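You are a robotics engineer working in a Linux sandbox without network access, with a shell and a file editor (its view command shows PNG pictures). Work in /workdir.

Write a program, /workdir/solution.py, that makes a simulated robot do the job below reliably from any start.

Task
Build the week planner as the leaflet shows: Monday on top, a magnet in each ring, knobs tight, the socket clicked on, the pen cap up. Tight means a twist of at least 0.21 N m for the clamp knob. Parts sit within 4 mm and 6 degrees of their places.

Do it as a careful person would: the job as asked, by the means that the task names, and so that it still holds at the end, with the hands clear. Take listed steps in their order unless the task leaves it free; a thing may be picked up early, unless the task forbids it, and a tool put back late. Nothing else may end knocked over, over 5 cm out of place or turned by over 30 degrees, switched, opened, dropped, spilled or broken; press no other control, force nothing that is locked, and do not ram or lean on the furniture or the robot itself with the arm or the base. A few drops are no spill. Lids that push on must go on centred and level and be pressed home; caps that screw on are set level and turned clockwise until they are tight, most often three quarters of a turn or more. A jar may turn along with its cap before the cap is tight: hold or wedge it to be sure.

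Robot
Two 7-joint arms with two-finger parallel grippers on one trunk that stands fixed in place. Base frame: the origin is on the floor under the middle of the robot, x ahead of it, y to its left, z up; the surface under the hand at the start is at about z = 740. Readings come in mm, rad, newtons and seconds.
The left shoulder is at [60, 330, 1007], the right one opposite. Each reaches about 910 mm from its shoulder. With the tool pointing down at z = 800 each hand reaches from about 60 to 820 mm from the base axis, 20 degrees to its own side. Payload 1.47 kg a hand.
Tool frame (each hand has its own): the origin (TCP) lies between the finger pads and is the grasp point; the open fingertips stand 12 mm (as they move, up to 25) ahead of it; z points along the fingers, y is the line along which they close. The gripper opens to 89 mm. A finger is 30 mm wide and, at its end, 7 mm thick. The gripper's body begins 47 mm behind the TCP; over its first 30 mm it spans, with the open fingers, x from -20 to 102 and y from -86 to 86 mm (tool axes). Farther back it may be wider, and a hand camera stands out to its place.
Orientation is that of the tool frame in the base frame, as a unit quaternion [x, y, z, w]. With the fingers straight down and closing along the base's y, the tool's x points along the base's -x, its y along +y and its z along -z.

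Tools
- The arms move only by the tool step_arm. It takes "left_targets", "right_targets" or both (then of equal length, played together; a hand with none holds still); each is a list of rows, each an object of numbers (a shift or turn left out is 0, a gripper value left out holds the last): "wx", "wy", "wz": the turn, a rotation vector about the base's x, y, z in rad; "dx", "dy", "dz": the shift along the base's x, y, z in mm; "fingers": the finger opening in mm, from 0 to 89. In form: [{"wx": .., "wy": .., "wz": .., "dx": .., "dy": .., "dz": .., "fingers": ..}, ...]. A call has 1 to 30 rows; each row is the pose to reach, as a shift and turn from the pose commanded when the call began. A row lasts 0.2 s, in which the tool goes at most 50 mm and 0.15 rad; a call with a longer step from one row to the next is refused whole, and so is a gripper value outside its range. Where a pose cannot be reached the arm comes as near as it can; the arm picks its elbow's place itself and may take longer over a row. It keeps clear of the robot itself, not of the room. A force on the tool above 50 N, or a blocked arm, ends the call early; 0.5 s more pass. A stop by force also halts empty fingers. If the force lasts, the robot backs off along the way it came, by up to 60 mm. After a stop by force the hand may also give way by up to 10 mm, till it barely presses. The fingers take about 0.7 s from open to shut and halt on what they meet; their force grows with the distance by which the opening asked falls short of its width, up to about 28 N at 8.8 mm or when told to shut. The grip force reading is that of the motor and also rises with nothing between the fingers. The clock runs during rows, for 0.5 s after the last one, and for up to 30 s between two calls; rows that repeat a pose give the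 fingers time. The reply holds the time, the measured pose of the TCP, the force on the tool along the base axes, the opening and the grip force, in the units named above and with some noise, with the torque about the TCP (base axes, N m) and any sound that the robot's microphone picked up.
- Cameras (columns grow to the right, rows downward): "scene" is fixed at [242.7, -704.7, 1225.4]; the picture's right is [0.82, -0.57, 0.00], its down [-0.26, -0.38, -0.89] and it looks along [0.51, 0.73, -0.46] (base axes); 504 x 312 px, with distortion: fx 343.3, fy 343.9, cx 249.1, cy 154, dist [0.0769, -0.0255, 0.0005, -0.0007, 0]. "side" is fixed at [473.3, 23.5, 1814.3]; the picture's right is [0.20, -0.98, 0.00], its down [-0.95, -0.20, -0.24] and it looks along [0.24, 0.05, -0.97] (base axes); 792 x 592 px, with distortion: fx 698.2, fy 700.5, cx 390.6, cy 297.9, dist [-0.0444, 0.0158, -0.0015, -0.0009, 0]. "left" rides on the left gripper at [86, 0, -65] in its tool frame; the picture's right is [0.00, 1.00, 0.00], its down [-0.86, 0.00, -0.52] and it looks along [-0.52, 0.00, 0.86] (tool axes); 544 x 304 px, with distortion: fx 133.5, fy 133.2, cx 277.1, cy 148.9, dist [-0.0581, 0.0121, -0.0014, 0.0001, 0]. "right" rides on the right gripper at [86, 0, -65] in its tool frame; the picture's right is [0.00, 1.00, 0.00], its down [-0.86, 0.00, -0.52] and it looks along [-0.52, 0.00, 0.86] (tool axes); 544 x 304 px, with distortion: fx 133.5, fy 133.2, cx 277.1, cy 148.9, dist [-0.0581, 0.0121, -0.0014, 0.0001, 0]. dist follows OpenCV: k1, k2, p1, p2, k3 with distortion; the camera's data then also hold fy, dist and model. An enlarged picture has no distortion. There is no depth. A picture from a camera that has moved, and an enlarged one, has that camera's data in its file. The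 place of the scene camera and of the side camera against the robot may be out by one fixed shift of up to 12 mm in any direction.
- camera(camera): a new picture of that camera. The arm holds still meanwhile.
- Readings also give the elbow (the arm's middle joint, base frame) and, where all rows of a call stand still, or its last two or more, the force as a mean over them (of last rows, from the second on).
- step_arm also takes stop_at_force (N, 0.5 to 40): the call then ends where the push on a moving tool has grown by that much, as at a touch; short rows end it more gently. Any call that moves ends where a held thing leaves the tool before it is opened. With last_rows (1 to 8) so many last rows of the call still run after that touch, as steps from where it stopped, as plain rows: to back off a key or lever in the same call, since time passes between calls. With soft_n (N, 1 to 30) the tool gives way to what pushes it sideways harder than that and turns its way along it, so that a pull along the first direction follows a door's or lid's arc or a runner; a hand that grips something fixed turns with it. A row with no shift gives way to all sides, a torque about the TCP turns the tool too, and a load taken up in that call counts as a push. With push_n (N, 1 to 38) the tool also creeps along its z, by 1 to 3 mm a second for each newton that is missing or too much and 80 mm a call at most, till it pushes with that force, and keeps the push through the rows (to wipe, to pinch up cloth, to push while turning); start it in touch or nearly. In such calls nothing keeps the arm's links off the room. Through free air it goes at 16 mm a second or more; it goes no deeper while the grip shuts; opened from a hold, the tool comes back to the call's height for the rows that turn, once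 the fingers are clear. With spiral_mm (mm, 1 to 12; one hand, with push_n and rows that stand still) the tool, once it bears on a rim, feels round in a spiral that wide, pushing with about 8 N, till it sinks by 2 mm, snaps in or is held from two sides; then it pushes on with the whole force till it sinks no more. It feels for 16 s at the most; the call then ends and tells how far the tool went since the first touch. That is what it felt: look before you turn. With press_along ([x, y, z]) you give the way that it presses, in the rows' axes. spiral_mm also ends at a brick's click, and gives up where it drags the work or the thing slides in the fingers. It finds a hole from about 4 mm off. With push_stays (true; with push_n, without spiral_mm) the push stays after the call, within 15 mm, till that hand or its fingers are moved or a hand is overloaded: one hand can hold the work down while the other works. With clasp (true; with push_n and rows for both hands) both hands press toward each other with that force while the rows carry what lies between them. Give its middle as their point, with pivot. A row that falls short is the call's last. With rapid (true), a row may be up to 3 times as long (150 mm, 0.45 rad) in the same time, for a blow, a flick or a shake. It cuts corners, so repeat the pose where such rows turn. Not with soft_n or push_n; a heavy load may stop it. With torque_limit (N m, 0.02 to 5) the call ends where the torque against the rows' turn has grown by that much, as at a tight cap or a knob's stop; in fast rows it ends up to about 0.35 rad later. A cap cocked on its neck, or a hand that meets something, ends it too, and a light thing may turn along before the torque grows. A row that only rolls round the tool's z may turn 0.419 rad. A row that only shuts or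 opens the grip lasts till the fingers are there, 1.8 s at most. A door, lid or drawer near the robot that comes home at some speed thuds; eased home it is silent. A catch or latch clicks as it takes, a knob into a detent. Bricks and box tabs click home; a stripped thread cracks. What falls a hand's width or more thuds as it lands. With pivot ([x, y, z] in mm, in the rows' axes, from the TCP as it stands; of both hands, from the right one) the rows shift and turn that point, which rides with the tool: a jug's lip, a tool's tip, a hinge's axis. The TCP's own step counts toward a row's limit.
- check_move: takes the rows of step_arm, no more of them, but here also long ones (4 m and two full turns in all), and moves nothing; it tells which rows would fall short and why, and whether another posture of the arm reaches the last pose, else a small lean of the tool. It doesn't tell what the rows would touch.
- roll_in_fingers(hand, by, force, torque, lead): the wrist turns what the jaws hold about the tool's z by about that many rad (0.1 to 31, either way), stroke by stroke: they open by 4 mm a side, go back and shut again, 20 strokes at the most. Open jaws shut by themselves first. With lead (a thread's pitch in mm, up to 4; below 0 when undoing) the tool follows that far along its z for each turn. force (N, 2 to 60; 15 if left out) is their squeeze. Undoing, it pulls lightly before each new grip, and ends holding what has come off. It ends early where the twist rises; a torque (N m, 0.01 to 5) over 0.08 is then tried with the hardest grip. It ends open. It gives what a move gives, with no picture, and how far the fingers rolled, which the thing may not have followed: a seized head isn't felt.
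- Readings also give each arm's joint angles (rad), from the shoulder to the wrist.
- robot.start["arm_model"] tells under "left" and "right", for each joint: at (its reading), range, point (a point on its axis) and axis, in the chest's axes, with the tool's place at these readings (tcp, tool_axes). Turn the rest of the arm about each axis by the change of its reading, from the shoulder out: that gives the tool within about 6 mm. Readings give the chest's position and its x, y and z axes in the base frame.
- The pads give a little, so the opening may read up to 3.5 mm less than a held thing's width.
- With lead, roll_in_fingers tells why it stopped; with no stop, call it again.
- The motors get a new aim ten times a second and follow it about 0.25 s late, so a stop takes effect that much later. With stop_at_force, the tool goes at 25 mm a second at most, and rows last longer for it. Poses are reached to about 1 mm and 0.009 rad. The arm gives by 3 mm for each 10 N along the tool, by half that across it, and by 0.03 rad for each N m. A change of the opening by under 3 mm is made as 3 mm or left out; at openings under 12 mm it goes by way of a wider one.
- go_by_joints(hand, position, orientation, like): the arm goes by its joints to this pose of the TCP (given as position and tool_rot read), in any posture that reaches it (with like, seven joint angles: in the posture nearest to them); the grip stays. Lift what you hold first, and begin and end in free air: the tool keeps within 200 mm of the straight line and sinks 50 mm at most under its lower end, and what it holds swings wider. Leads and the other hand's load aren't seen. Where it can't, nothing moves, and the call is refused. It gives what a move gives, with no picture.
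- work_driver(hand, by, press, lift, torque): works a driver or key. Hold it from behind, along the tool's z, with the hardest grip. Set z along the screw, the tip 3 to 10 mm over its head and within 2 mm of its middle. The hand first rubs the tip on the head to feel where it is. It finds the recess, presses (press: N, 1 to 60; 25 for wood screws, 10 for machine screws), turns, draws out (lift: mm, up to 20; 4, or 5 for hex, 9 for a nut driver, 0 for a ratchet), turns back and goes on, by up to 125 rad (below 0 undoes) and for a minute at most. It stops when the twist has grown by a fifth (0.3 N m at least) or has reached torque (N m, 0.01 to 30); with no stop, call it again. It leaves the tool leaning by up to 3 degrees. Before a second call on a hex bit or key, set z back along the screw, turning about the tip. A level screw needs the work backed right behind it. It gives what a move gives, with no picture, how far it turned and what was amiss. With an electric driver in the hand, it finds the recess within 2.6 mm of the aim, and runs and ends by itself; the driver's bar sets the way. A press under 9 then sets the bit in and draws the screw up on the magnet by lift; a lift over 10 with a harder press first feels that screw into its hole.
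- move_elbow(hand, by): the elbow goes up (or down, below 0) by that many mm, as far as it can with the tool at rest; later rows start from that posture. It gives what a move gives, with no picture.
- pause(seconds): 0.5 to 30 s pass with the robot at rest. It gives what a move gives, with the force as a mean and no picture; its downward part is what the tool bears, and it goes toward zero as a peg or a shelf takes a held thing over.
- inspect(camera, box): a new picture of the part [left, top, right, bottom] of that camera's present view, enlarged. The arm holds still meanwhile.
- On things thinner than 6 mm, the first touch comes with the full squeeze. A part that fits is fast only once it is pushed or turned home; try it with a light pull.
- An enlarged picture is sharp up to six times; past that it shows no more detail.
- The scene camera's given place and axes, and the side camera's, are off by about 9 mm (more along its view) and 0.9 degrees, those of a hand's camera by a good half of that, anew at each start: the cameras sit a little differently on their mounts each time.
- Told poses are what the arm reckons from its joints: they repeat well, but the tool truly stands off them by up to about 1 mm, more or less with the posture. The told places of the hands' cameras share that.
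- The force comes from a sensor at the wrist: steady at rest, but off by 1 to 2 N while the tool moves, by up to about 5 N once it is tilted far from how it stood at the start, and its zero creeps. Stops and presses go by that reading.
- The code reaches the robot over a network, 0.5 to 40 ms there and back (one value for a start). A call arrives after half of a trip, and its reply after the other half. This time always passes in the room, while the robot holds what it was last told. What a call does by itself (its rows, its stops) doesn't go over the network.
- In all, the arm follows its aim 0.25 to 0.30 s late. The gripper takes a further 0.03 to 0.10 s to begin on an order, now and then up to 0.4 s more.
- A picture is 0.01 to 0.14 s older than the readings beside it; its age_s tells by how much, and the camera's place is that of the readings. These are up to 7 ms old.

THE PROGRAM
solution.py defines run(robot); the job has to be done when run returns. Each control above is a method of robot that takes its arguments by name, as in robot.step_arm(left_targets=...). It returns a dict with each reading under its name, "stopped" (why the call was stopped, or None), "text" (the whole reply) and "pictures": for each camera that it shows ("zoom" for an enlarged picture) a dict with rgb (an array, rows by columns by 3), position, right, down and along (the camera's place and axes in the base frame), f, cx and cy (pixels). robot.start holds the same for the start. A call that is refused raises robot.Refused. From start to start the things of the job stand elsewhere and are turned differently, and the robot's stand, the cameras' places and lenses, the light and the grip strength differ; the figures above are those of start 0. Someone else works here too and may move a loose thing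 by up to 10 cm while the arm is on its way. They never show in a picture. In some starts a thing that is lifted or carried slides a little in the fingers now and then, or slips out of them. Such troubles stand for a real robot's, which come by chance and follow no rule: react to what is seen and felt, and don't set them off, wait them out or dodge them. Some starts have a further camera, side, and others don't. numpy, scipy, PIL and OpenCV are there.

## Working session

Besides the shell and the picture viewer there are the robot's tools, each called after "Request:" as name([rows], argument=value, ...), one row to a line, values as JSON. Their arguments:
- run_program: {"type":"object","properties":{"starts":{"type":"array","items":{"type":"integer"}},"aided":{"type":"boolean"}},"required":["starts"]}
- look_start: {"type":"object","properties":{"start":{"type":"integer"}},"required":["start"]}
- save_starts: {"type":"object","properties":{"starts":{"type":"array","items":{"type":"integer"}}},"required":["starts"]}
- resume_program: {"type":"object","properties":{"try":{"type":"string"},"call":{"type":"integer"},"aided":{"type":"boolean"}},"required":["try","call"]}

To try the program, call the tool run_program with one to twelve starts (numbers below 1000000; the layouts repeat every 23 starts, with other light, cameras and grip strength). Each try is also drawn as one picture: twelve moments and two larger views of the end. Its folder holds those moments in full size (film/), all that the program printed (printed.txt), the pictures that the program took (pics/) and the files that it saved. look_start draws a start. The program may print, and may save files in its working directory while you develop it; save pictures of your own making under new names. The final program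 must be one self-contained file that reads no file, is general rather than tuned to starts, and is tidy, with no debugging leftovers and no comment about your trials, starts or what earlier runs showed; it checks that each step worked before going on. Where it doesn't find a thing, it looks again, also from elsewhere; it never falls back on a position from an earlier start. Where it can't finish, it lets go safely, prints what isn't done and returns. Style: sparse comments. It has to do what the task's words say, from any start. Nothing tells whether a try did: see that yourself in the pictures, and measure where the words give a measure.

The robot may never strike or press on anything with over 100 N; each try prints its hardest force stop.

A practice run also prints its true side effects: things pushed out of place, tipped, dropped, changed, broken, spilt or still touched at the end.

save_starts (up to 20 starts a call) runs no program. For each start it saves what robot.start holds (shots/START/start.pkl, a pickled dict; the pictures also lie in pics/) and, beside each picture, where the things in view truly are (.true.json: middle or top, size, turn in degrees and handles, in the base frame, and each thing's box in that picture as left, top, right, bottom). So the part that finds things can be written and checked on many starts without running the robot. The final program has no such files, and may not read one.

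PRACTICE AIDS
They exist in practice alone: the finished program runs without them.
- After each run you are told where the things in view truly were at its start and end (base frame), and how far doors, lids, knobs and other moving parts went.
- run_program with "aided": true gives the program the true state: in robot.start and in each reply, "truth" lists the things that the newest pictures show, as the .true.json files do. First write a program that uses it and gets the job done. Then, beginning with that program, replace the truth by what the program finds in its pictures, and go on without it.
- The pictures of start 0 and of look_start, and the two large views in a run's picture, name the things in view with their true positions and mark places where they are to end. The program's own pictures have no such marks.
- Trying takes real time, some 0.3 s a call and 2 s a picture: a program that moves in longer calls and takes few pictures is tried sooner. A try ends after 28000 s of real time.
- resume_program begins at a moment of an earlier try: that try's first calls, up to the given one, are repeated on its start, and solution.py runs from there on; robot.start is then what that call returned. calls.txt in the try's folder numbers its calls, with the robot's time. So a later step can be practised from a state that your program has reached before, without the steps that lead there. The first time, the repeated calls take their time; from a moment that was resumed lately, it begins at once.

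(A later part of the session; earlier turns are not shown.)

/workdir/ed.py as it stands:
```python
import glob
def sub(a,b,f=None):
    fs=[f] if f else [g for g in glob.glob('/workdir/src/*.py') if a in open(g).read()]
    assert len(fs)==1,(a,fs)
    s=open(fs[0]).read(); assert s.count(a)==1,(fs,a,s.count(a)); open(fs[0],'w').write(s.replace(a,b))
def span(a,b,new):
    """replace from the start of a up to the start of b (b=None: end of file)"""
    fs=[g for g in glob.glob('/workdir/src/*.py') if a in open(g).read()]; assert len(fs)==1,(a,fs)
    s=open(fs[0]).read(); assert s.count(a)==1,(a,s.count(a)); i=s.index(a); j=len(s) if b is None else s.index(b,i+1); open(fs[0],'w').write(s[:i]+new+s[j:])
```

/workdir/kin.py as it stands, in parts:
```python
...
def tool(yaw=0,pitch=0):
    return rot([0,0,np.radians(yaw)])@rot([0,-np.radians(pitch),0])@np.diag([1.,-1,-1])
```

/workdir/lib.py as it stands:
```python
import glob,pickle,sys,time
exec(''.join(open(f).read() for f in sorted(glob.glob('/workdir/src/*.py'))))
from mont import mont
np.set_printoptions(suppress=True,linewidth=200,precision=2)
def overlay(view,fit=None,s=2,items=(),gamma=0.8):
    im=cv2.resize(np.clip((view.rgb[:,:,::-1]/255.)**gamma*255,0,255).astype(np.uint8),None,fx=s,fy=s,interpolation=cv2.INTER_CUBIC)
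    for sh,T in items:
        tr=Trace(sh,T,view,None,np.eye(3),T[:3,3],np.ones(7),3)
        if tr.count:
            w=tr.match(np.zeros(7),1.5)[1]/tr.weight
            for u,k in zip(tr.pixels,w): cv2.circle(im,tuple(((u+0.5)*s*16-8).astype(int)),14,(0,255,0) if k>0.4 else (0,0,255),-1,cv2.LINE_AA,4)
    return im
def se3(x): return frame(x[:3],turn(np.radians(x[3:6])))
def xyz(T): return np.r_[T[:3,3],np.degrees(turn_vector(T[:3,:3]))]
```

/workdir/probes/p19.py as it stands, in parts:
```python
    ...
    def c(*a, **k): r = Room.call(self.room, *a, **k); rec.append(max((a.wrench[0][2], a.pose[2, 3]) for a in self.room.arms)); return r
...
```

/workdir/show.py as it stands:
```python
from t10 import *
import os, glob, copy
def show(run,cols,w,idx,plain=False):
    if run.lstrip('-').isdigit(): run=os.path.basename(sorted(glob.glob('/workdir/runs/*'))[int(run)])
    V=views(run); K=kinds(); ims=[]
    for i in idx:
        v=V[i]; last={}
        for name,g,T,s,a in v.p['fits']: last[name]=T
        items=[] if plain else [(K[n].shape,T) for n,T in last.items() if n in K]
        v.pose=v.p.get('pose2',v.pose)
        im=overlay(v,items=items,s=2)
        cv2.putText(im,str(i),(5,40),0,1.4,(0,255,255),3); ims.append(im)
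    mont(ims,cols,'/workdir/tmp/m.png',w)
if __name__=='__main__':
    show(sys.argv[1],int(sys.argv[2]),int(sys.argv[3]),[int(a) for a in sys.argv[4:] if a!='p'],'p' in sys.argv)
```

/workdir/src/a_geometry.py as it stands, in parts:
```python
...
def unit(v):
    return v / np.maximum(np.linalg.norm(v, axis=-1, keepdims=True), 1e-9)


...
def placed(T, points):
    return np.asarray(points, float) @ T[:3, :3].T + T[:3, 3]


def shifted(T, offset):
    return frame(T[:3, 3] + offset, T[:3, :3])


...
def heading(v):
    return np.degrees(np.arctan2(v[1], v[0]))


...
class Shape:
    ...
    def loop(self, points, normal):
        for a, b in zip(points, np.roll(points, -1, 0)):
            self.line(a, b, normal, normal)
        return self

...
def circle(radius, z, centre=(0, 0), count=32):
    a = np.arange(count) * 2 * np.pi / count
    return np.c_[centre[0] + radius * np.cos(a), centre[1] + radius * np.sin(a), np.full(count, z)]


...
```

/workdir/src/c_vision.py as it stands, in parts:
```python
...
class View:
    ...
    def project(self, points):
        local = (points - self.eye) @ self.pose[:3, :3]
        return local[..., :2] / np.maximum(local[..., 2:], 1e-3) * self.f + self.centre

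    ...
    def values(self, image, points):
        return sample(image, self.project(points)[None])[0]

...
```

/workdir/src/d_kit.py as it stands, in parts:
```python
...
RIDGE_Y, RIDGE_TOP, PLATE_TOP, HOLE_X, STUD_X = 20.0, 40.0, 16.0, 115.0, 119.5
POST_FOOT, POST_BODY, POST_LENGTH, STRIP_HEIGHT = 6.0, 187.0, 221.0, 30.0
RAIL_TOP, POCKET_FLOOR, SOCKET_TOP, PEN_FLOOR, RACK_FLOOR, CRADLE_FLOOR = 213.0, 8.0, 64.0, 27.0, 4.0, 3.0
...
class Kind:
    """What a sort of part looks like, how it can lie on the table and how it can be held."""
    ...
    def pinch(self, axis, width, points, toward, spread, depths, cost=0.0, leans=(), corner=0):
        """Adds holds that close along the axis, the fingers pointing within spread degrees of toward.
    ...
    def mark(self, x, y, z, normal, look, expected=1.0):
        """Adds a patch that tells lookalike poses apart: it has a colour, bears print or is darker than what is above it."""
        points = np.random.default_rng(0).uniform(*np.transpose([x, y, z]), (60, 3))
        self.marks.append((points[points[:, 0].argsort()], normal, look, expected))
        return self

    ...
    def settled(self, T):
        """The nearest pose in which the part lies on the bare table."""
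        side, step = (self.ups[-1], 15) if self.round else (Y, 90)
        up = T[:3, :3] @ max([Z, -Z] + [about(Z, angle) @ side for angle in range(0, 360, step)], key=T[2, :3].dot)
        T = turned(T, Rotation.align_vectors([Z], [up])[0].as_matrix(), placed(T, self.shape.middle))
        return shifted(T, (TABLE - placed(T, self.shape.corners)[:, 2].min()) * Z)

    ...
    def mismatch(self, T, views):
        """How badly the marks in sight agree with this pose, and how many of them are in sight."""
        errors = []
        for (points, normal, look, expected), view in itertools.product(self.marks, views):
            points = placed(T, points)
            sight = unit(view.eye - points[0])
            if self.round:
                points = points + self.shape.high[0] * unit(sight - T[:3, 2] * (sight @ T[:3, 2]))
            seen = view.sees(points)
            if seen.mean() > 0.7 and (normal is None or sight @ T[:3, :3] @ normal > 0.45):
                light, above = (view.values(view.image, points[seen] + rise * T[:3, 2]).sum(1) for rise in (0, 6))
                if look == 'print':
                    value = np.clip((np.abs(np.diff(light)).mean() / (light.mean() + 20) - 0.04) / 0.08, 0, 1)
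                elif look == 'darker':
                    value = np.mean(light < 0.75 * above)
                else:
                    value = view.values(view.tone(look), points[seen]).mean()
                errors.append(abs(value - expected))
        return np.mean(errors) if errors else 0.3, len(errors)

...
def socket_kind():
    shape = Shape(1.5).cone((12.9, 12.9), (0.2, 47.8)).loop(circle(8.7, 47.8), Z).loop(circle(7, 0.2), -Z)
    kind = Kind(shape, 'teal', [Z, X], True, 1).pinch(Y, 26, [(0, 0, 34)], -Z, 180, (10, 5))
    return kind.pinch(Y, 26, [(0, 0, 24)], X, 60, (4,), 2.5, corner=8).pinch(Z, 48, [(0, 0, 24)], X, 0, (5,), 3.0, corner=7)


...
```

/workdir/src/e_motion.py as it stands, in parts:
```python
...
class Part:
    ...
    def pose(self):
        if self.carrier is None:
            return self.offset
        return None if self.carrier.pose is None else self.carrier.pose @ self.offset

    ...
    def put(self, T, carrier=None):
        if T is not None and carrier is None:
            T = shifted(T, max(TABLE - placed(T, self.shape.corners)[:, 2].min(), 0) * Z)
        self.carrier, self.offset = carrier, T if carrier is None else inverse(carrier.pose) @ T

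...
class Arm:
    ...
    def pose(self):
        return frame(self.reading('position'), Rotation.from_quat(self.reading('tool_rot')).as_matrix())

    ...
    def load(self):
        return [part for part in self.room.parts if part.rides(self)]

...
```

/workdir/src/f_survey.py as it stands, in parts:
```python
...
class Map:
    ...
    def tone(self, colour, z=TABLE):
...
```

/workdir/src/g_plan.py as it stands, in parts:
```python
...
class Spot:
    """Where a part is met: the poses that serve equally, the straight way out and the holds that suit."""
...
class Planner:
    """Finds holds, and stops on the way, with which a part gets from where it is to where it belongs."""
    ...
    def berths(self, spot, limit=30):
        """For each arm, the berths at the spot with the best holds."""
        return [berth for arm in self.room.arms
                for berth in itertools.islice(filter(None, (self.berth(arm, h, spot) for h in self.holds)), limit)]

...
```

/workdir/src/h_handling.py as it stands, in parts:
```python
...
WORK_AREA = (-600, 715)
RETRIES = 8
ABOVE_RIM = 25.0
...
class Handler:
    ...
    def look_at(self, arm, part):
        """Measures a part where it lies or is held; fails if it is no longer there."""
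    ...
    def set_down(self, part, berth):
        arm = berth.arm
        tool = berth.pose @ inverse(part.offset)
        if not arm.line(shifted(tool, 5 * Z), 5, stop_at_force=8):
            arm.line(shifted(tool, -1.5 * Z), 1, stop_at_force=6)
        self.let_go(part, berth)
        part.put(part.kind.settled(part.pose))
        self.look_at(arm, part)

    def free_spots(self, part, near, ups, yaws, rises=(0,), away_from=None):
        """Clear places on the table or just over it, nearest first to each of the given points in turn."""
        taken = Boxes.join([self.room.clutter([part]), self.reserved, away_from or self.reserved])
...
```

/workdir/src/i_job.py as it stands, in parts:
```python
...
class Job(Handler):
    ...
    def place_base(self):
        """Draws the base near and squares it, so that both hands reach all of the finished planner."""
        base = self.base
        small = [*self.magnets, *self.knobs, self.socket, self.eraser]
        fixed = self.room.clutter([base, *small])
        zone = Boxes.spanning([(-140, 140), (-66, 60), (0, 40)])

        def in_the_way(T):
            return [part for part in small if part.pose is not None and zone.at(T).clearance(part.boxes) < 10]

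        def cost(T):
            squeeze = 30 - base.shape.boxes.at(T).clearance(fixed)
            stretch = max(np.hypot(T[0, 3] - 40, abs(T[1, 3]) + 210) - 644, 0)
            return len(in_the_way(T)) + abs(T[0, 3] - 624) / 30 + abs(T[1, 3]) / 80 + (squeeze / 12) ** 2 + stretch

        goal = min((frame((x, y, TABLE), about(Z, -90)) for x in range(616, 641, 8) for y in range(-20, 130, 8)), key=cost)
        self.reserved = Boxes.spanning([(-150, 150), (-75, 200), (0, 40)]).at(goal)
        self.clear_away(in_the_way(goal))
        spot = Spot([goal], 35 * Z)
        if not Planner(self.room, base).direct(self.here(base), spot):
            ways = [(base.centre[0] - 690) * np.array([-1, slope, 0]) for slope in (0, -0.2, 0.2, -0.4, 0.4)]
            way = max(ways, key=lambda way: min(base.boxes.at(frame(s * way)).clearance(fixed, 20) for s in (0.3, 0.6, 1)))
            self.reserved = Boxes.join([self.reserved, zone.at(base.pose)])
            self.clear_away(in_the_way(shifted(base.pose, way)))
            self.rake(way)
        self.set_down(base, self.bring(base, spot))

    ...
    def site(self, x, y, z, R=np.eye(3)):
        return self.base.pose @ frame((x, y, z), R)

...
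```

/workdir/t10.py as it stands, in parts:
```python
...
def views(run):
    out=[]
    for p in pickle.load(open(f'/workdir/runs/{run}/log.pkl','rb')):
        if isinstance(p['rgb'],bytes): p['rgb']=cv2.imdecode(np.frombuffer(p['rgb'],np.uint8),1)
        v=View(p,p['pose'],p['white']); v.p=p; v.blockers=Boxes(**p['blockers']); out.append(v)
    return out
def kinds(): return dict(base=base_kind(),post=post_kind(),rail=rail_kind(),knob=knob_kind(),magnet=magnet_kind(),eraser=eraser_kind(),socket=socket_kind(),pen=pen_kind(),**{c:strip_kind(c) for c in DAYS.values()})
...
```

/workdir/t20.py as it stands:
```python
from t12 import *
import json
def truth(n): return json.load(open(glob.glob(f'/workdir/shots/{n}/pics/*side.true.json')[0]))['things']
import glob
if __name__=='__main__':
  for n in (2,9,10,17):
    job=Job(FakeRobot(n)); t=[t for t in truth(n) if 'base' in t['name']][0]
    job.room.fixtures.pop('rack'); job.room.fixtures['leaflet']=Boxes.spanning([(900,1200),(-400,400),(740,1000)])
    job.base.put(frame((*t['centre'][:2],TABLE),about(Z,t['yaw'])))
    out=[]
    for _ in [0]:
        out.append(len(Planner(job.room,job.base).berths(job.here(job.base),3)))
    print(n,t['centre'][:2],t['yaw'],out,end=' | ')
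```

View /workdir/tmp/m.png

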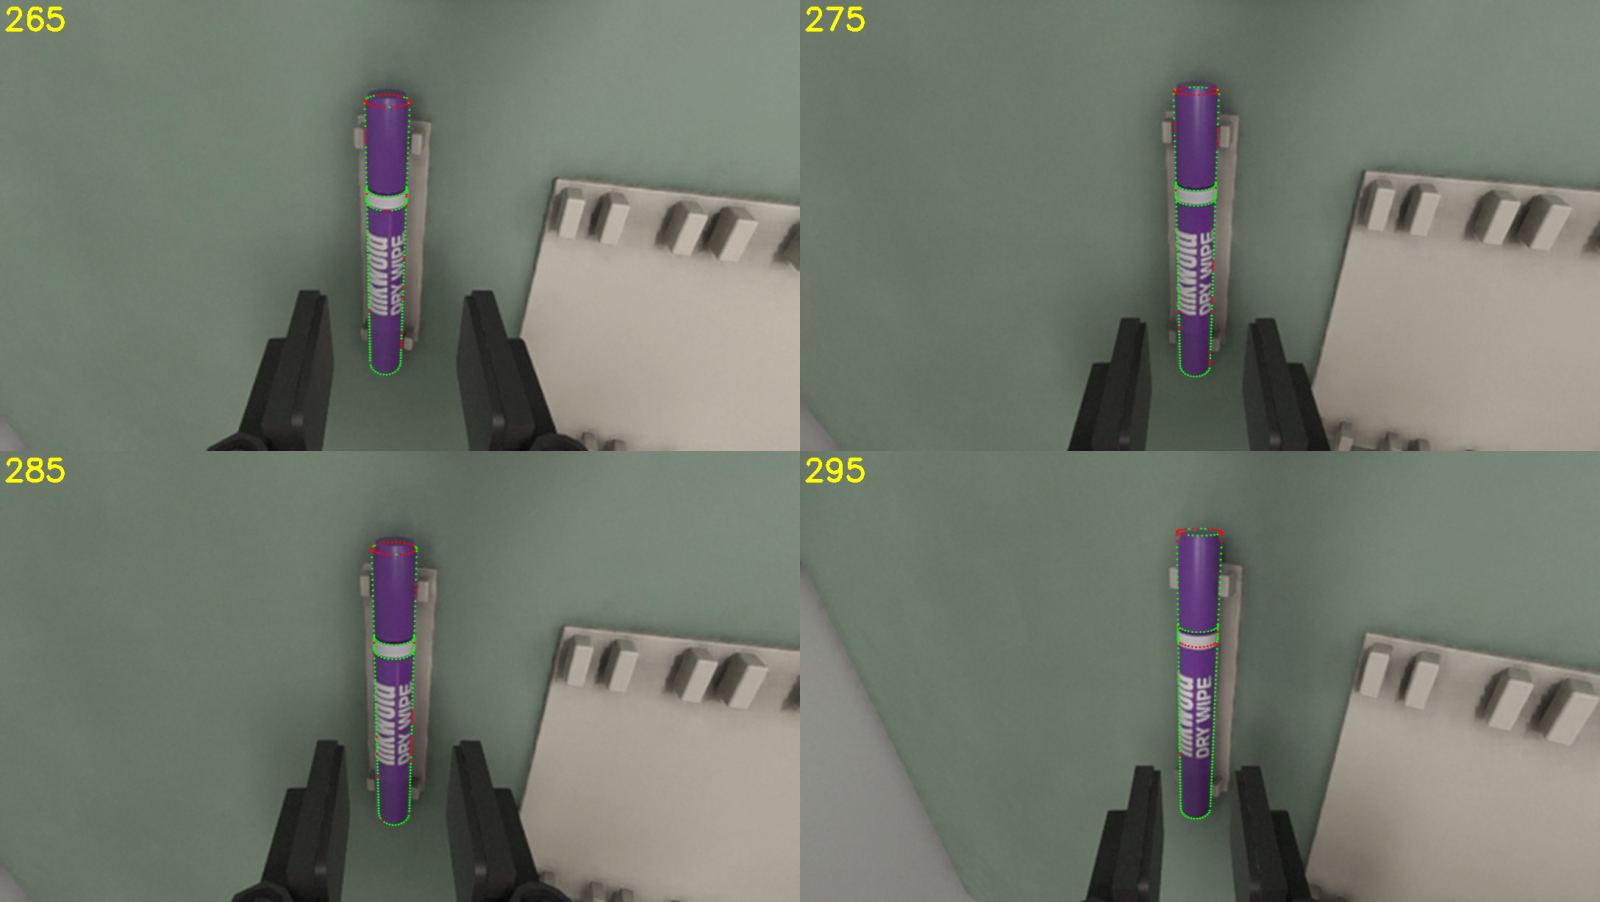

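```bash
cd /workdir && sed -n 80,100p probes/p19.py; sed -n '/STEP 10/,$p' runs/076_start4005/dev.txt | head -36 | cut -c1-200; grep -m1 found runs/076_start4005/dev.txt | cut -c200-
```

```text
                job.recover()
        job.stand_clear(); say('END t', round(job.room.readings['t']), 'real', round(time.time() - T0))
    for line in cfg['steps']:
        try: exec(line, dict(globals(), job=job, N=N, go=go, whole=whole, tolerant=tolerant, once=once))
        except Exception: crash()
[701] STEP 10 the right knob t 857 real 884
[701] relay knob NONE 1.6s
[701] TAKE knob right c6.0 h[-15.   0.  29.] o50 [ 537 -357  769] z[ 0.22  0.84 -0.5 ] x[0.1 0.5 0.9] -> [ 618 -220  779] z[ 0.5   0.   -0.87] x[-0.9  0.  -0.5]
[710]   see knob [118] q 0.60 s 0.60 n 158 mm 0.30 d [ 0.84 -0.95  0.11] [ 0.01 -0.   -0.19]
[714]   see knob [119] q 0.59 s 0.59 n 143 mm 0.30 d [ 0.06  0.47 -0.65] [-0.2   0.07  0.  ]
[716]   see knob [120] q 0.63 s 0.63 n 143 mm 0.30 d [ 0.02  0.07 -0.22] [-0.08  0.02  0.  ]
[716]   see knob [120] q 0.63 s 0.63 n 143 mm 0.30 d [ 0.03  0.18 -0.58] [-0.33  0.08 -0.  ]
[716]   held 30.0 
[726]   see knob [121] q 0.54 s 0.54 n 143 mm 0.30 d [ 0.09 -0.03 -0.06] [-0.01 -0.04 -0.01]
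[726]   see knob [121] q 0.56 s 0.56 n 143 mm 0.30 d [ 0.79 -0.06 -0.26] [-0.01 -0.46 -0.  ]
[731]   see knob [122] q 0.26 s 0.26 n 159 mm 0.30 d [ 1.58 -8.99 -0.07] [-0.   -0.02 -2.32]
[731] TROUBLE the knob is not where it was
[760] EXAMINE knob True [ 642. -229.  755.] up [ 1.  0. -0.] moved [ 13. 180.] q [0.5] [129, 130, 131]  mm 0.30 19s
[760] found 123 128 20.3 knob [ 642 -229  755]
[760] relay knob NONE 2.6s
[760] TAKE knob right c6.8 h[-22.   0.  -8.] o50 [ 628 -226  777] z[ 0.85 -0.15 -0.5 ] x[ 0.5 -0.1  0.9] -> [ 624 -236  771] z[ 0.35  0.35 -0.87] x[-0.6 -0.6 -0.5]
[767]   see knob [132] q 0.54 s 0.54 n 144 mm 0.30 d [-1.17 -0.79 -0.14] [-0.01 -0.02 -0.13]
[771]   see knob [133] q 0.39 s 0.39 n 113 mm 0.30 d [ 0.25 -0.04 -0.1 ] [-0.06 -0.03  0.12]
[773]   see knob [134] q 0.43 s 0.43 n 112 mm 0.30 d [-0.04 -0.05 -0.01] [-0.03 -0.01  0.06]
[773]   see knob [134] q 0.43 s 0.43 n 113 mm 0.30 d [-0.02 -0.05 -0.1 ] [-0.03 -0.03  0.07]
[773]   held 29.6 
[781]   see knob [135] q 0.55 s 0.55 n 113 mm 0.30 d [ 0.06  0.04 -0.01] [-0.08 -0.06  0.01]
[781]   see knob [135] q 0.55 s 0.55 n 113 mm 0.30 d [ 0.13  0.14 -0.04] [-0.1  -0.05  0.01]
[786]   see knob [136] q 0.62 s 0.62 n 145 mm 0.30 d [-3.22  4.73  0.68] [-0.   -0.01  1.02]
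[786] relay knob NONE 1.7s
[786] TAKE knob right c8.6 h[-15.   0. -15.] o50 [ 624 -208  769] z[ 0.76 -0.42 -0.5 ] x[ 0.4 -0.2  0.9] -> [ 618 -220  779] z[ 0.5  -0.   -0.87] x[-0.9 -0.  -0.5]
[792]   see knob [137] q 0.59 s 0.59 n 158 mm 0.30 d [-0.81 -0.09  0.02] [ 0.02  0.01 -0.5 ]
[796]   see knob [138] q 0.57 s 0.57 n 143 mm 0.30 d [ 0.06 -0.01  0.1 ] [0.03 0.05 0.  ]
[798]   see knob [139] q 0.59 s 0.59 n 143 mm 0.30 d [ 0.02 -0.03 -0.02] [-0.    0.04  0.  ]
[798]   see knob [139] q 0.59 s 0.59 n 143 mm 0.30 d [ 0.02 -0.02 -0.01] [0.06 0.16 0.  ]
[798]   held 29.6 
[806]   see knob [140] q 0.56 s 0.56 n 143 mm 0.30 d [ 0.02 -0.01 -0.04] [-0.01 -0.04  0.03]
[806]   see knob [140] q 0.57 s 0.57 n 143 mm 0.30 d [ 0.3  -0.02 -0.12] [-0.02 -0.32  0.04]
[811]   see knob [141] q 0.21 s 0.21 n 160 mm 0.30 d [ 2.74 10.24  0.33] [-0.    0.   -0.69]
[811] TROUBLE the knob is not where it was
[835] EXAMINE knob False [668. -38. 770.] up [ 1. -0. -0.] moved [8. 0.] q [0.15] [148, 149, 150]  mm 0.30 12s
 370 759]; pen [823 321 751]; sock [ 758 -362  764]; magn [603  -2 751]; magn [554  38 751]; magn [526  93 751]; magn [574 111 751]; magn [557 163 751]; eras [ 881 -249  753]; knob [ 540 -342  747]; knob [ 597 -382  747]
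```

```bash
cd /workdir && cat > t67.py <<'E'
from dry import *
import dry; dry.VERB=True
job=load('076_start4005',701); print(job.base.pose[:3,3], heading(job.base.pose[:3,0]))
knob=job.knobs[0]; depth=POST_FOOT + POST_LENGTH - RAIL_TOP
for side in (1,-1):
  for dx,dy in ((0,0),(-5,0),(-10,0),(0,-10),(0,-20)):
    goal=shifted(job.site(side*STUD_X,RIDGE_Y,RAIL_TOP),np.array([dx,dy,0]))
    spot=Spot([goal@s for s in knob.kind.spins],(depth+ABOVE_RIM)*Z,lambda h:h.tool[2,2]<-0.999)
    print(side,dx,dy,goal[:3,3].round(),[(b.arm.hand,round(b.cost,1),b.hold.tool[:3,3].round()) for b in Planner(job.room,knob).berths(spot)])
E
python3 t67.py; grep "TAKE base" runs/076_start4005/dev.txt | cut -c1-200; for r in runs/07[56]*; do grep "TAKE base" $r/dev.txt | tail -1 | sed 's/.*->//' | cut -c1-16 | tr '\n' ' '; done
```

```text
[619.36  90.45 740.5 ] -90.93253034633248
1 0 0 [638. -30. 953.] []
1 -5 0 [633. -30. 953.] [('right', np.float64(3.4), array([ 0.,  0., 27.])), ('right', np.float64(3.4), array([ 0.,  0., 27.])), ('right', np.float64(4.4), array([ 0.,  0., 33.])), ('right', np.float64(4.4), array([ 0.,  0., 33.]))]
1 -10 0 [628. -30. 953.] [('right', np.float64(2.9), array([ 0.,  0., 27.])), ('right', np.float64(2.9), array([ 0.,  0., 27.])), ('right', np.float64(3.3), array([ 0.,  0., 33.])), ('right', np.float64(3.3), array([ 0.,  0., 33.]))]
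1 0 -10 [638. -40. 953.] [('right', np.float64(3.3), array([ 0.,  0., 27.])), ('right', np.float64(3.3), array([ 0.,  0., 27.])), ('right', np.float64(4.3), array([ 0.,  0., 33.])), ('right', np.float64(4.3), array([ 0.,  0., 33.]))]
1 0 -20 [638. -50. 953.] [('right', np.float64(2.7), array([ 0.,  0., 27.])), ('right', np.float64(2.7), array([ 0.,  0., 27.])), ('right', np.float64(3.3), array([ 0.,  0., 33.])), ('right', np.float64(3.3), array([ 0.,  0., 33.]))]
-1 0 0 [642. 209. 954.] [('left', np.float64(1.4), array([ 0.,  0., 27.])), ('left', np.float64(1.4), array([ 0.,  0., 27.])), ('left', np.float64(1.7), array([ 0.,  0., 33.])), ('left', np.float64(1.7), array([ 0.,  0., 33.]))]
-1 -5 0 [637. 209. 954.] [('left', np.float64(1.3), array([ 0.,  0., 27.])), ('left', np.float64(1.3), array([ 0.,  0., 27.])), ('left', np.float64(1.6), array([ 0.,  0., 33.])), ('left', np.float64(1.6), array([ 0.,  0., 33.]))]
-1 -10 0 [632. 209. 954.] [('left', np.float64(1.4), array([ 0.,  0., 27.])), ('left', np.float64(1.4), array([ 0.,  0., 27.])), ('left', np.float64(1.6), array([ 0.,  0., 33.])), ('left', np.float64(1.6), array([ 0.,  0., 33.]))]
-1 0 -10 [642. 199. 954.] [('left', np.float64(1.4), array([ 0.,  0., 27.])), ('left', np.float64(1.4), array([ 0.,  0., 27.])), ('left', np.float64(1.7), array([ 0.,  0., 33.])), ('left', np.float64(1.7), array([ 0.,  0., 33.]))]
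-1 0 -20 [642. 189. 954.] [('left', np.float64(1.4), array([ 0.,  0., 27.])), ('left', np.float64(1.4), array([ 0.,  0., 27.])), ('left', np.float64(1.7), array([ 0.,  0., 33.])), ('left', np.float64(1.7), array([ 0.,  0., 33.]))]
[111] TAKE base left c4.9 h[-34.  20.  44.] o58 [739 106 784] z[-0.01 -0.26 -0.97] x[-0.  -1.   0.3] -> [644  86 784] z[ 0.   -0.26 -0.97] x[ 0.  -1.   0.3]
 [644  70 784] z  [652  54 784] z  [644  78 784] z  [644  62 784] z  [636  72 784] z  [644 100 786] z  [644  46 784] z  [644 100 786] z  [644  46 784] z  [644  70 784] z  [644 -27 785] z  [660  54 784] z  [652  54 784] z  [644  62 784] z  [644  86 784] z  [652 -20 786] z  [644 -14 784] z  [652 -12 786] z  [644  70 784] z  [644  26 784] z  [660 -36 786] z  [644  70 784] z  [644  94 784] z  [660  54 784] z 
```

```bash
cd /workdir && grep -B6 -A6 "\[433\] TROUBLE" runs/076_start4005/dev.txt | cut -c1-200; echo; sed -n '/STEP 21/,$p' runs/076_start4009/dev.txt | grep -v " see \| site " | cut -c1-200 | head -60
```

```text
[424]   see blue [77] q 0.80 s 0.80 n 45 mm 0.30 d [0.03 0.04 0.1 ] [ 0.03  0.04 -0.03]
[424]   see blue [77] q 0.81 s 0.81 n 45 mm 0.30 d [ 0.1  -0.18  0.48] [-0.49  0.69  0.45]
[424]   held 5.9 true[-0.2 -0.8  0.5] y-175 t57
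[428]   see blue [78] q 0.83 s 0.83 n 43 mm 0.30 d [-0.1   0.05  0.01] [-0.01  0.   -0.15]
[428]   see blue [78] q 0.85 s 0.85 n 43 mm 0.30 d [-0.08  0.26  0.76] [-1.16  0.   -0.12]
[433]   site 79 q 0.10 n 580 d [ 2.27 -0.63 -0.86] [ 0.17 -0.06 -0.01] eye [409.  53. 964.]
[433] TROUBLE the base is not where it was
[446]   see blue [80] q 0.82 s 0.82 n 43 mm 0.30 d [0.03 0.07 0.  ] [-0.01  0.01 -0.17]
[446]   see blue [80] q 0.83 s 0.83 n 45 mm 0.30 d [0.18 0.06 0.49] [-0.01  0.83 -0.16]
[451]   see blue [81] q 0.90 s 0.90 n 122 mm 0.30 d [ 0.92 -0.12 -0.01] [-0.    0.01  0.3 ]
[484] EXAMINE Wednesday strip True [ 640. -140.  755.] up [ 0.   -0.01  1.  ] moved [1. 1.] q [0.72] [88, 89, 90] true[-0.3  0.2 -0.3] y-180 t0 mm 0.23 25s
[484] found 82 87 26.8 Wedn [ 640 -140  755]
[495] EXAMINE base True [619.  90. 761.] up [-0.   -0.01  1.  ] moved [1. 0.] q [0.6] [91, 92, 93] true[-0.5  0.6 -0.5] y-91 t0 mm 0.30 16s

[1474] STEP 21 the socket t 2099 real 2390
[1474] TAKE socket right c3.4 h[ 4.  0. 48.] o46 [ 714 -360  788] z[ 0.25 -0.07 -0.97] x[-0.9  0.2 -0.3] -> [671 -93 804] z[ 0.25  0.05 -0.97] x[-0.9 -0.2 -0.3]
[1484]   held 26.0 
[1485]   ~ step_arm stopped in row 9 (right hand): the held thing left the tool; the commanded pose is now the measured one
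[1485] TROUBLE the right arm was stopped on its way
[1516] EXAMINE socket True [ 631. -221.  753.] up [ 0.26 -0.97 -0.  ] moved [ 47. 180.] q [0.51] [248, 249, 250]  mm 0.30 19s
[1516] found 242 247 20.6 sock [ 631 -221  753]
[1516] TAKE socket right c6.3 h[-19.   0.  39.] o46 [ 618 -229  772] z[ 0.22  0.14 -0.97] x[-0.8 -0.5 -0.3] -> [656 -91 795] z[ 0.96 -0.05 -0.26] x[ 0.3 -0.   1. ]
[1526]   held 25.6 
[1527]   ~ step_arm stopped in row 6 (right hand): the held thing left the tool; the commanded pose is now the measured one
[1527] TROUBLE the right arm was stopped on its way
[1557] EXAMINE socket True [ 640. -206.  753.] up [ 0.71 -0.71 -0.  ] moved [ 1. 45.] q [0.57] [260, 261, 262]  mm 0.30 17s
[1557] found 254 259 19.1 sock [ 640 -206  753]
[1557] relay socket right c6.3 h[14.  0. 34.] o46 [ 646 -198  767] z[-0. -0. -1.] x[ 0.6  0.8 -0. ] -> [ 508 -316  774] z[ 0.97 -0.26 -0.  ] x[ 0. -0.  1.] + right c4.6 h[ 4.  0. 48.] o46 [ 523 -324  
[1557] TAKE socket right c6.3 h[14.  0. 34.] o46 [ 646 -198  767] z[-0. -0. -1.] x[ 0.6  0.8 -0. ] -> [ 508 -316  774] z[ 0.97 -0.26 -0.  ] x[ 0. -0.  1.]
[1569]   held 25.6 
[1570]   ~ step_arm stopped in row 12 (right hand): the held thing left the tool; the commanded pose is now the measured one
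[1570] TROUBLE the right arm was stopped on its way
[1600] EXAMINE socket True [ 610. -222.  753.] up [ 0.71 -0.71  0.  ] moved [ 1. 45.] q [0.62] [272, 273, 274]  mm 0.30 21s
[1600] found 266 271 22.0 sock [ 610 -222  753]
[1600] TAKE socket right c5.8 h[-19.   0.  39.] o46 [ 602 -209  772] z[ 0.13 -0.23 -0.97] x[-0.5  0.8 -0.3] -> [ 665 -108  795] z[ 0.53  0.81 -0.26] x[0.1 0.2 1. ]
[1610]   held 26.0 
[1626]   lined True  base true[ 0.1  0.1 -0.2] y-94 t0
[1644]   lower end [-0.  -0.1 -0.  -0.3 -0.4 -0.1] F [-2.1 -0.4  5.9  0.   0.  -0. ] steps 17 maxlat 2.1 maxT 0.05 Fz 0:2 -0:4 -0:6
[1645] TROUBLE the socket is upside down
[1694] found 283 288 1.0 sock MISSING
[1730] EXAMINE socket True [ 543. -179.  764.] up [ 0. -0.  1.] moved [ 1. 47.] q [0.55] [299, 300, 301]  mm 0.30 13s
[1730] found 283 298 15.7 sock [ 543 -179  764]
[1730] TAKE socket left c4.7 h[ 4.  0. 48.] o46 [ 539 -177  788] z[ 0.23 -0.12 -0.97] x[-0.9  0.4 -0.3] -> [671 -91 804] z[ 0.24 -0.08 -0.97] x[-0.9  0.3 -0.3]
[1744]   held 26.0 
[1753]   lined True  base true[ 0.1  0.1 -0.2] y-94 t0
[1761]   lower end [-0.   0.1 12.2  0.1  0.2 -0.3] F [0.  0.3 3.7 0.  0.1 0. ] steps 7 maxlat 2.1 maxT 0.07 Fz 12:2 12:3 12:2 12:4
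[1764]   lined False  base true[ 0.1  0.1 -0.2] y-94 t0
[1778]   lined True  base true[ 0.1  0.1 -0.2] y-94 t0
[1797]   lower end [-0.6  0.8 -0.3  0.   0.2 -0. ] F [-1.3  1.2  6.   0.   0.1 -0. ] steps 18 maxlat 2.3 maxT 0.20 Fz -0:2 -0:3 -0:5 -0:6
[1798] TROUBLE the socket is upside down
[1840] EXAMINE socket True [ 603. -179.  764.] up [0. 0. 1.] moved [ 1. 62.] q [0.53] [321, 322, 323]  mm 0.30 14s
[1840] found 315 320 15.6 sock [ 603 -179  764]
[1840] TAKE socket right c4.1 h[-7.  0. 46.] o46 [ 597 -176  786] z[ 0.42 -0.27 -0.87] x[-0.7  0.5 -0.5] -> [668 -95 803] z[ 0.44  0.23 -0.87] x[-0.8 -0.4 -0.5]
[1850]   held 25.6 
[1861]   lined True  base true[ 0.1  0.1 -0.2] y-94 t0
[1880]   lower end [-0.1 -0.  -0.2 -0.1 -0.1  0.1] F [-1.  -0.9  5.6 -0.1  0.  -0. ] steps 18 maxlat 1.0 maxT 0.09 Fz -0:1 -1:4 -1:4 -0:6
[1881] TROUBLE the socket is upside down
[1882]   ~ go_by_joints stopped (right hand): the held thing left the tool; the commanded pose is now the measured one
[1882] TROUBLE the right arm was stopped on its way
[1906] EXAMINE socket True [675. -90. 779.] up [0. 0. 1.] moved [ 1. 73.] q [0.57] [334, 335, 336]  mm 0.30 11s
[1906] found 330 333 11.3 sock [675 -90 780]
[1936] TROUBLE the socket has not clicked on
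[1936]   socket 0 5:93.6 6:93.5 8:93.5 11:93.5 12:93.4 14:93.4 16:93.4 18:93.4 20:93.4 21:93.4 24:93.3 26:93.3 27:93.3 29:93.3 31:93.3 33:93.1 34:93.1 37:93.0 38:93.0
[1961] EXAMINE socket True [673. -91. 781.] up [0.   0.01 1.  ] moved [2. 4.] q [0.57] [343, 344, 345]  mm 0.30 12s
[1961] found 337 342 13.3 sock [673 -91 780]
[1986]   ~ step_arm stopped in row 2 (right hand): the held thing left the tool; the commanded pose is now the measured one
[1995] TROUBLE the socket has not clicked on
[1995]   socket 0 4:93.6 5:93.6 7:93.6 8:93.5 11:93.5 12:93.6 14:93.5 16:93.5 18:93.4 20:93.4 22:93.4 24:93.4 26:93.4 27:93.3 30:93.5 30:93.2 31:93.0 4:93.4 4:91.5 5:91.1 7:91.0 7:90.6 9:90.6 8:86.8
[2022] EXAMINE socket True [674. -91. 781.] up [-0.01  0.    1.  ] moved [  1. 136.] q [0.6] [352, 353, 354]  mm 0.30 12s
[2022] found 346 351 12.8 sock [674 -91 780]
[2052] TROUBLE the socket has not clicked on
[2052]   socket 0 4:93.5 6:93.5 8:93.5 10:93.5 11:93.4 14:93.4 15:93.4 17:93.4 18:93.4 21:93.4 22:93.4 24:93.4 25:93.4 28:93.5 28:93.4 32:93.4 31:93.4 36:93.6 34:93.4
[2057] END t 2803 real 3133
```

```bash
cd /workdir && cat > crop.py <<'E'
from t10 import *
run=sys.argv[1]; V=views(run); K=kinds(); ims=[]; r=float(sys.argv[2])
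for i in map(int,sys.argv[3:]):
    v=V[i]; name,g,T,s,a=v.p['fits'][-1]; v.pose=v.p.get('pose2',v.pose); c=placed(T,K[name].shape.middle); p=v.project(c[None])[0]; h=r*v.f/((c-v.eye)@v.pose[:3,2])
    im=cv2.resize(cv2.getRectSubPix(np.ascontiguousarray(v.rgb[:,:,::-1]),(int(2*h),int(2*h)),(float(p[0]),float(p[1]))),(260,260),interpolation=cv2.INTER_CUBIC); cv2.putText(im,str(i),(3,18),0,.6,(0,255,255),2); ims.append(im)
ims+=[0*ims[0]]*(-len(ims)%6); cv2.imwrite('tmp/m.png',np.vstack([np.hstack(ims[i:i+6]) for i in range(0,len(ims),6)]))
E
sed -n '/STEP 21/,$p' runs/076_start4009/dev.txt | grep " see sock" | awk '{print $1,$4}' | uniq | tr '\n' ' ' | cut -c1-900; python3 crop.py 076_start4009 40 239 272 273 274 299 300 301 321 322 323 335 336
```

```text
[1478] [239] [1482] [240] [1484] [241] [1520] [251] [1524] [252] [1526] [253] [1563] [263] [1567] [264] [1569] [265] [1604] [275] [1608] [276] [1610] [277] [1622] [278] [1626] [279, [1670] [281] [1675] [282] [1738] [302] [1742] [303] [1744] [304] [1748] [305] [1753] [306, [1764] [308, [1771] [310] [1778] [311, [1805] [313] [1810] [314] [1844] [324] [1848] [325] [1850] [326] [1856] [327] [1861] [328, 
```

View /workdir/tmp/m.png

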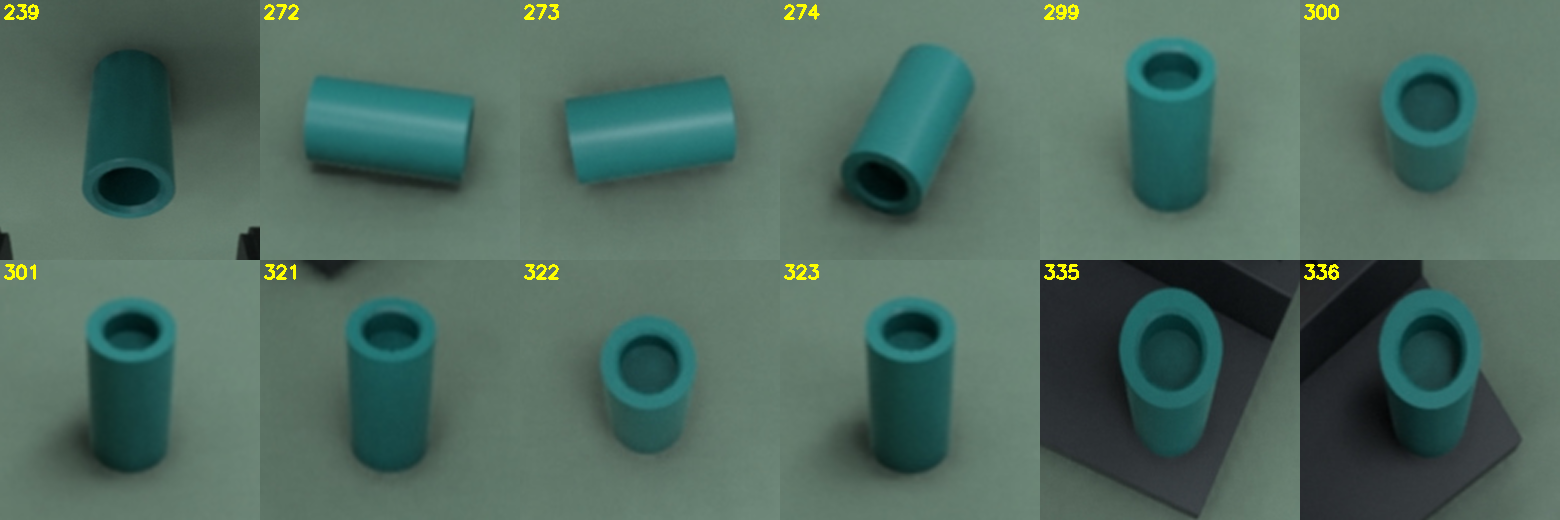

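```bash
cd /workdir && cat > t68.py <<'E'
from t10 import *
import glob,os
K=kinds(); kind=K['socket']
for run in sys.argv[1:]:
  for d in sorted(glob.glob(f'runs/{run}*')):
    L=pickle.load(open(d+'/log.pkl','rb')); idx=[i for i,p in enumerate(L) if p['fits'] and p['fits'][-1][0]=='socket' and p['w']>30]; del L
    V=views(os.path.basename(d)); out=[]
    for i in idx:
        v=V[i]; T=v.p['fits'][-1][2]; v.pose=v.p.get('pose2',v.pose)
        for z,n in ((47.8,Z),(0.2,-Z)):
            c=placed(T,z*Z); s=unit(v.eye-c)@T[:3,:3]@n
            if s>0.4:
                a=v.values(v.image,placed(T,np.vstack([circle(2,z),circle(4,z)]))).sum(1); b=v.values(v.image,placed(T,circle(11,z))).sum(1)
                out.append('%d%s:%.1f=%.2f'%(i,'L' if abs(T[2,2])<.5 else '',s,np.median(a)/np.median(b)))
    print(d[5:],*out,flush=True); del V
E
python3 t68.py 076 075_start30 075_start20 074_start2
```

```text
076_start1 493:0.6=0.20 497:0.6=0.28 499:0.7=0.31 501:0.7=0.26
076_start13 257:0.6=0.25 263:0.7=0.28
076_start4005
076_start4008 196:0.6=0.31 202:0.6=0.33
076_start4009 239:0.6=0.28 248L:0.7=0.55 251L:0.7=0.44 260L:0.6=0.53 263L:0.5=0.40 274L:0.6=0.25 275L:0.7=0.38 279:0.7=0.75 282:0.7=0.30 299:0.7=0.41 300:0.9=0.61 301:0.7=0.25 302:0.6=0.27 306:0.6=0.38 308:0.6=0.31 311:0.6=0.99 314:0.7=0.31 321:0.7=0.39 322:0.9=0.60 323:0.7=0.27 324:0.4=0.22 334:0.9=0.61 335:0.9=0.64 336:0.9=0.63 343:0.9=0.59 344:0.9=0.64 345:0.9=0.61 352:0.9=0.61 353:0.9=0.64 354:0.9=0.63
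076_start4010 290:0.6=0.26 296:0.7=0.31
076_start4011 225:0.6=0.26 229:0.6=0.36 231:0.7=0.30
076_start4013 298:0.6=0.25 304:0.7=0.31
076_start4016 221:0.6=0.28 225:0.6=0.50 227:0.7=0.29
076_start4017 174:0.9=0.22 180:0.6=0.26
076_start4018 190:0.9=0.26 194:0.6=0.13 196:0.7=0.37
076_start5 226:0.6=0.19 232:0.7=0.17
075_start3000 210:0.6=0.24 214:0.6=0.35 216:0.6=0.27
075_start3010 204:0.4=0.24 210:0.7=0.33
075_start3015 220:0.6=0.25 226:0.6=0.30
075_start2000 211:0.6=0.26 215:0.6=0.59 217:0.7=0.31
075_start2005 199:0.9=0.29 205:0.7=0.30
075_start2018 216:0.7=0.27 220:0.6=0.33 222:0.7=0.30
075_start2020 221:0.6=0.27 227:0.7=0.30
074_start2000
074_start2003 268:0.7=0.22 274:0.7=0.23
074_start2020
074_start2022 197:0.6=0.23 203:0.7=0.25
```

```bash
cd /workdir && cat > e14.py <<'E'
from ed import *
sub("""            if self.round:
                points = points + self.shape.high[0]""","""            if normal is None:
                points = points + self.shape.high[0]""")
sub("(normal is None or sight @ T[:3, :3] @ normal > 0.45):","(normal is None or sight @ T[:3, :3] @ normal > (0.85 if look == 'deep' else 0.45)):")
sub("""                else:
                    value = view.values(view.tone(look)""","""                elif look == 'deep':
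                    rim = view.values(view.image, points.mean(0) + circle(11, 0) @ T[:3, :3].T).sum(1)
                    value = np.mean(light < 0.46 * np.median(rim))
                else:
                    value = view.values(view.tone(look)""")
sub('''it has a colour, bears print or is darker than what is above it."""''','''a colour, print, a deep hole or one darker than what is above it."""''')
sub("""loop(circle(7, 0.2), -Z)
    kind = Kind(shape, 'teal', [Z, X], True, 1).pinch(Y, 26, [(0, 0, 34)], -Z, 180, (10, 5))
""","""loop(circle(8.7, 0.2), -Z)
    kind = Kind(shape, 'teal', [Z, X], True, 1).pinch(Y, 26, [(0, 0, 34)], -Z, 180, (10, 5))
    kind.mark((-3, 3), (-3, 3), (47.8, 47.8), Z, 'deep').mark((-3, 3), (-3, 3), (0.2, 0.2), -Z, 'deep', 0)
""")
sub("""        part.put(part.kind.settled(part.pose))
        self.look_at(arm, part)

    def free_spots""","""        part.put(part.kind.settled(part.pose))
        self.look_at(arm, part)
        self.handled = None

    def free_spots""")
sub("RETRIES = 8","RETRIES = 12")
sub("abs(T[1, 3]) + 210) - 644, 0)","abs(T[1, 3]) + 210) - 638, 0)")
sub("for x in range(616, 641, 8)","for x in range(608, 641, 8)")
E
python3 e14.py; python3 show.py 076_start4005 2 800 79 94 p
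```

```text
(no output)
```

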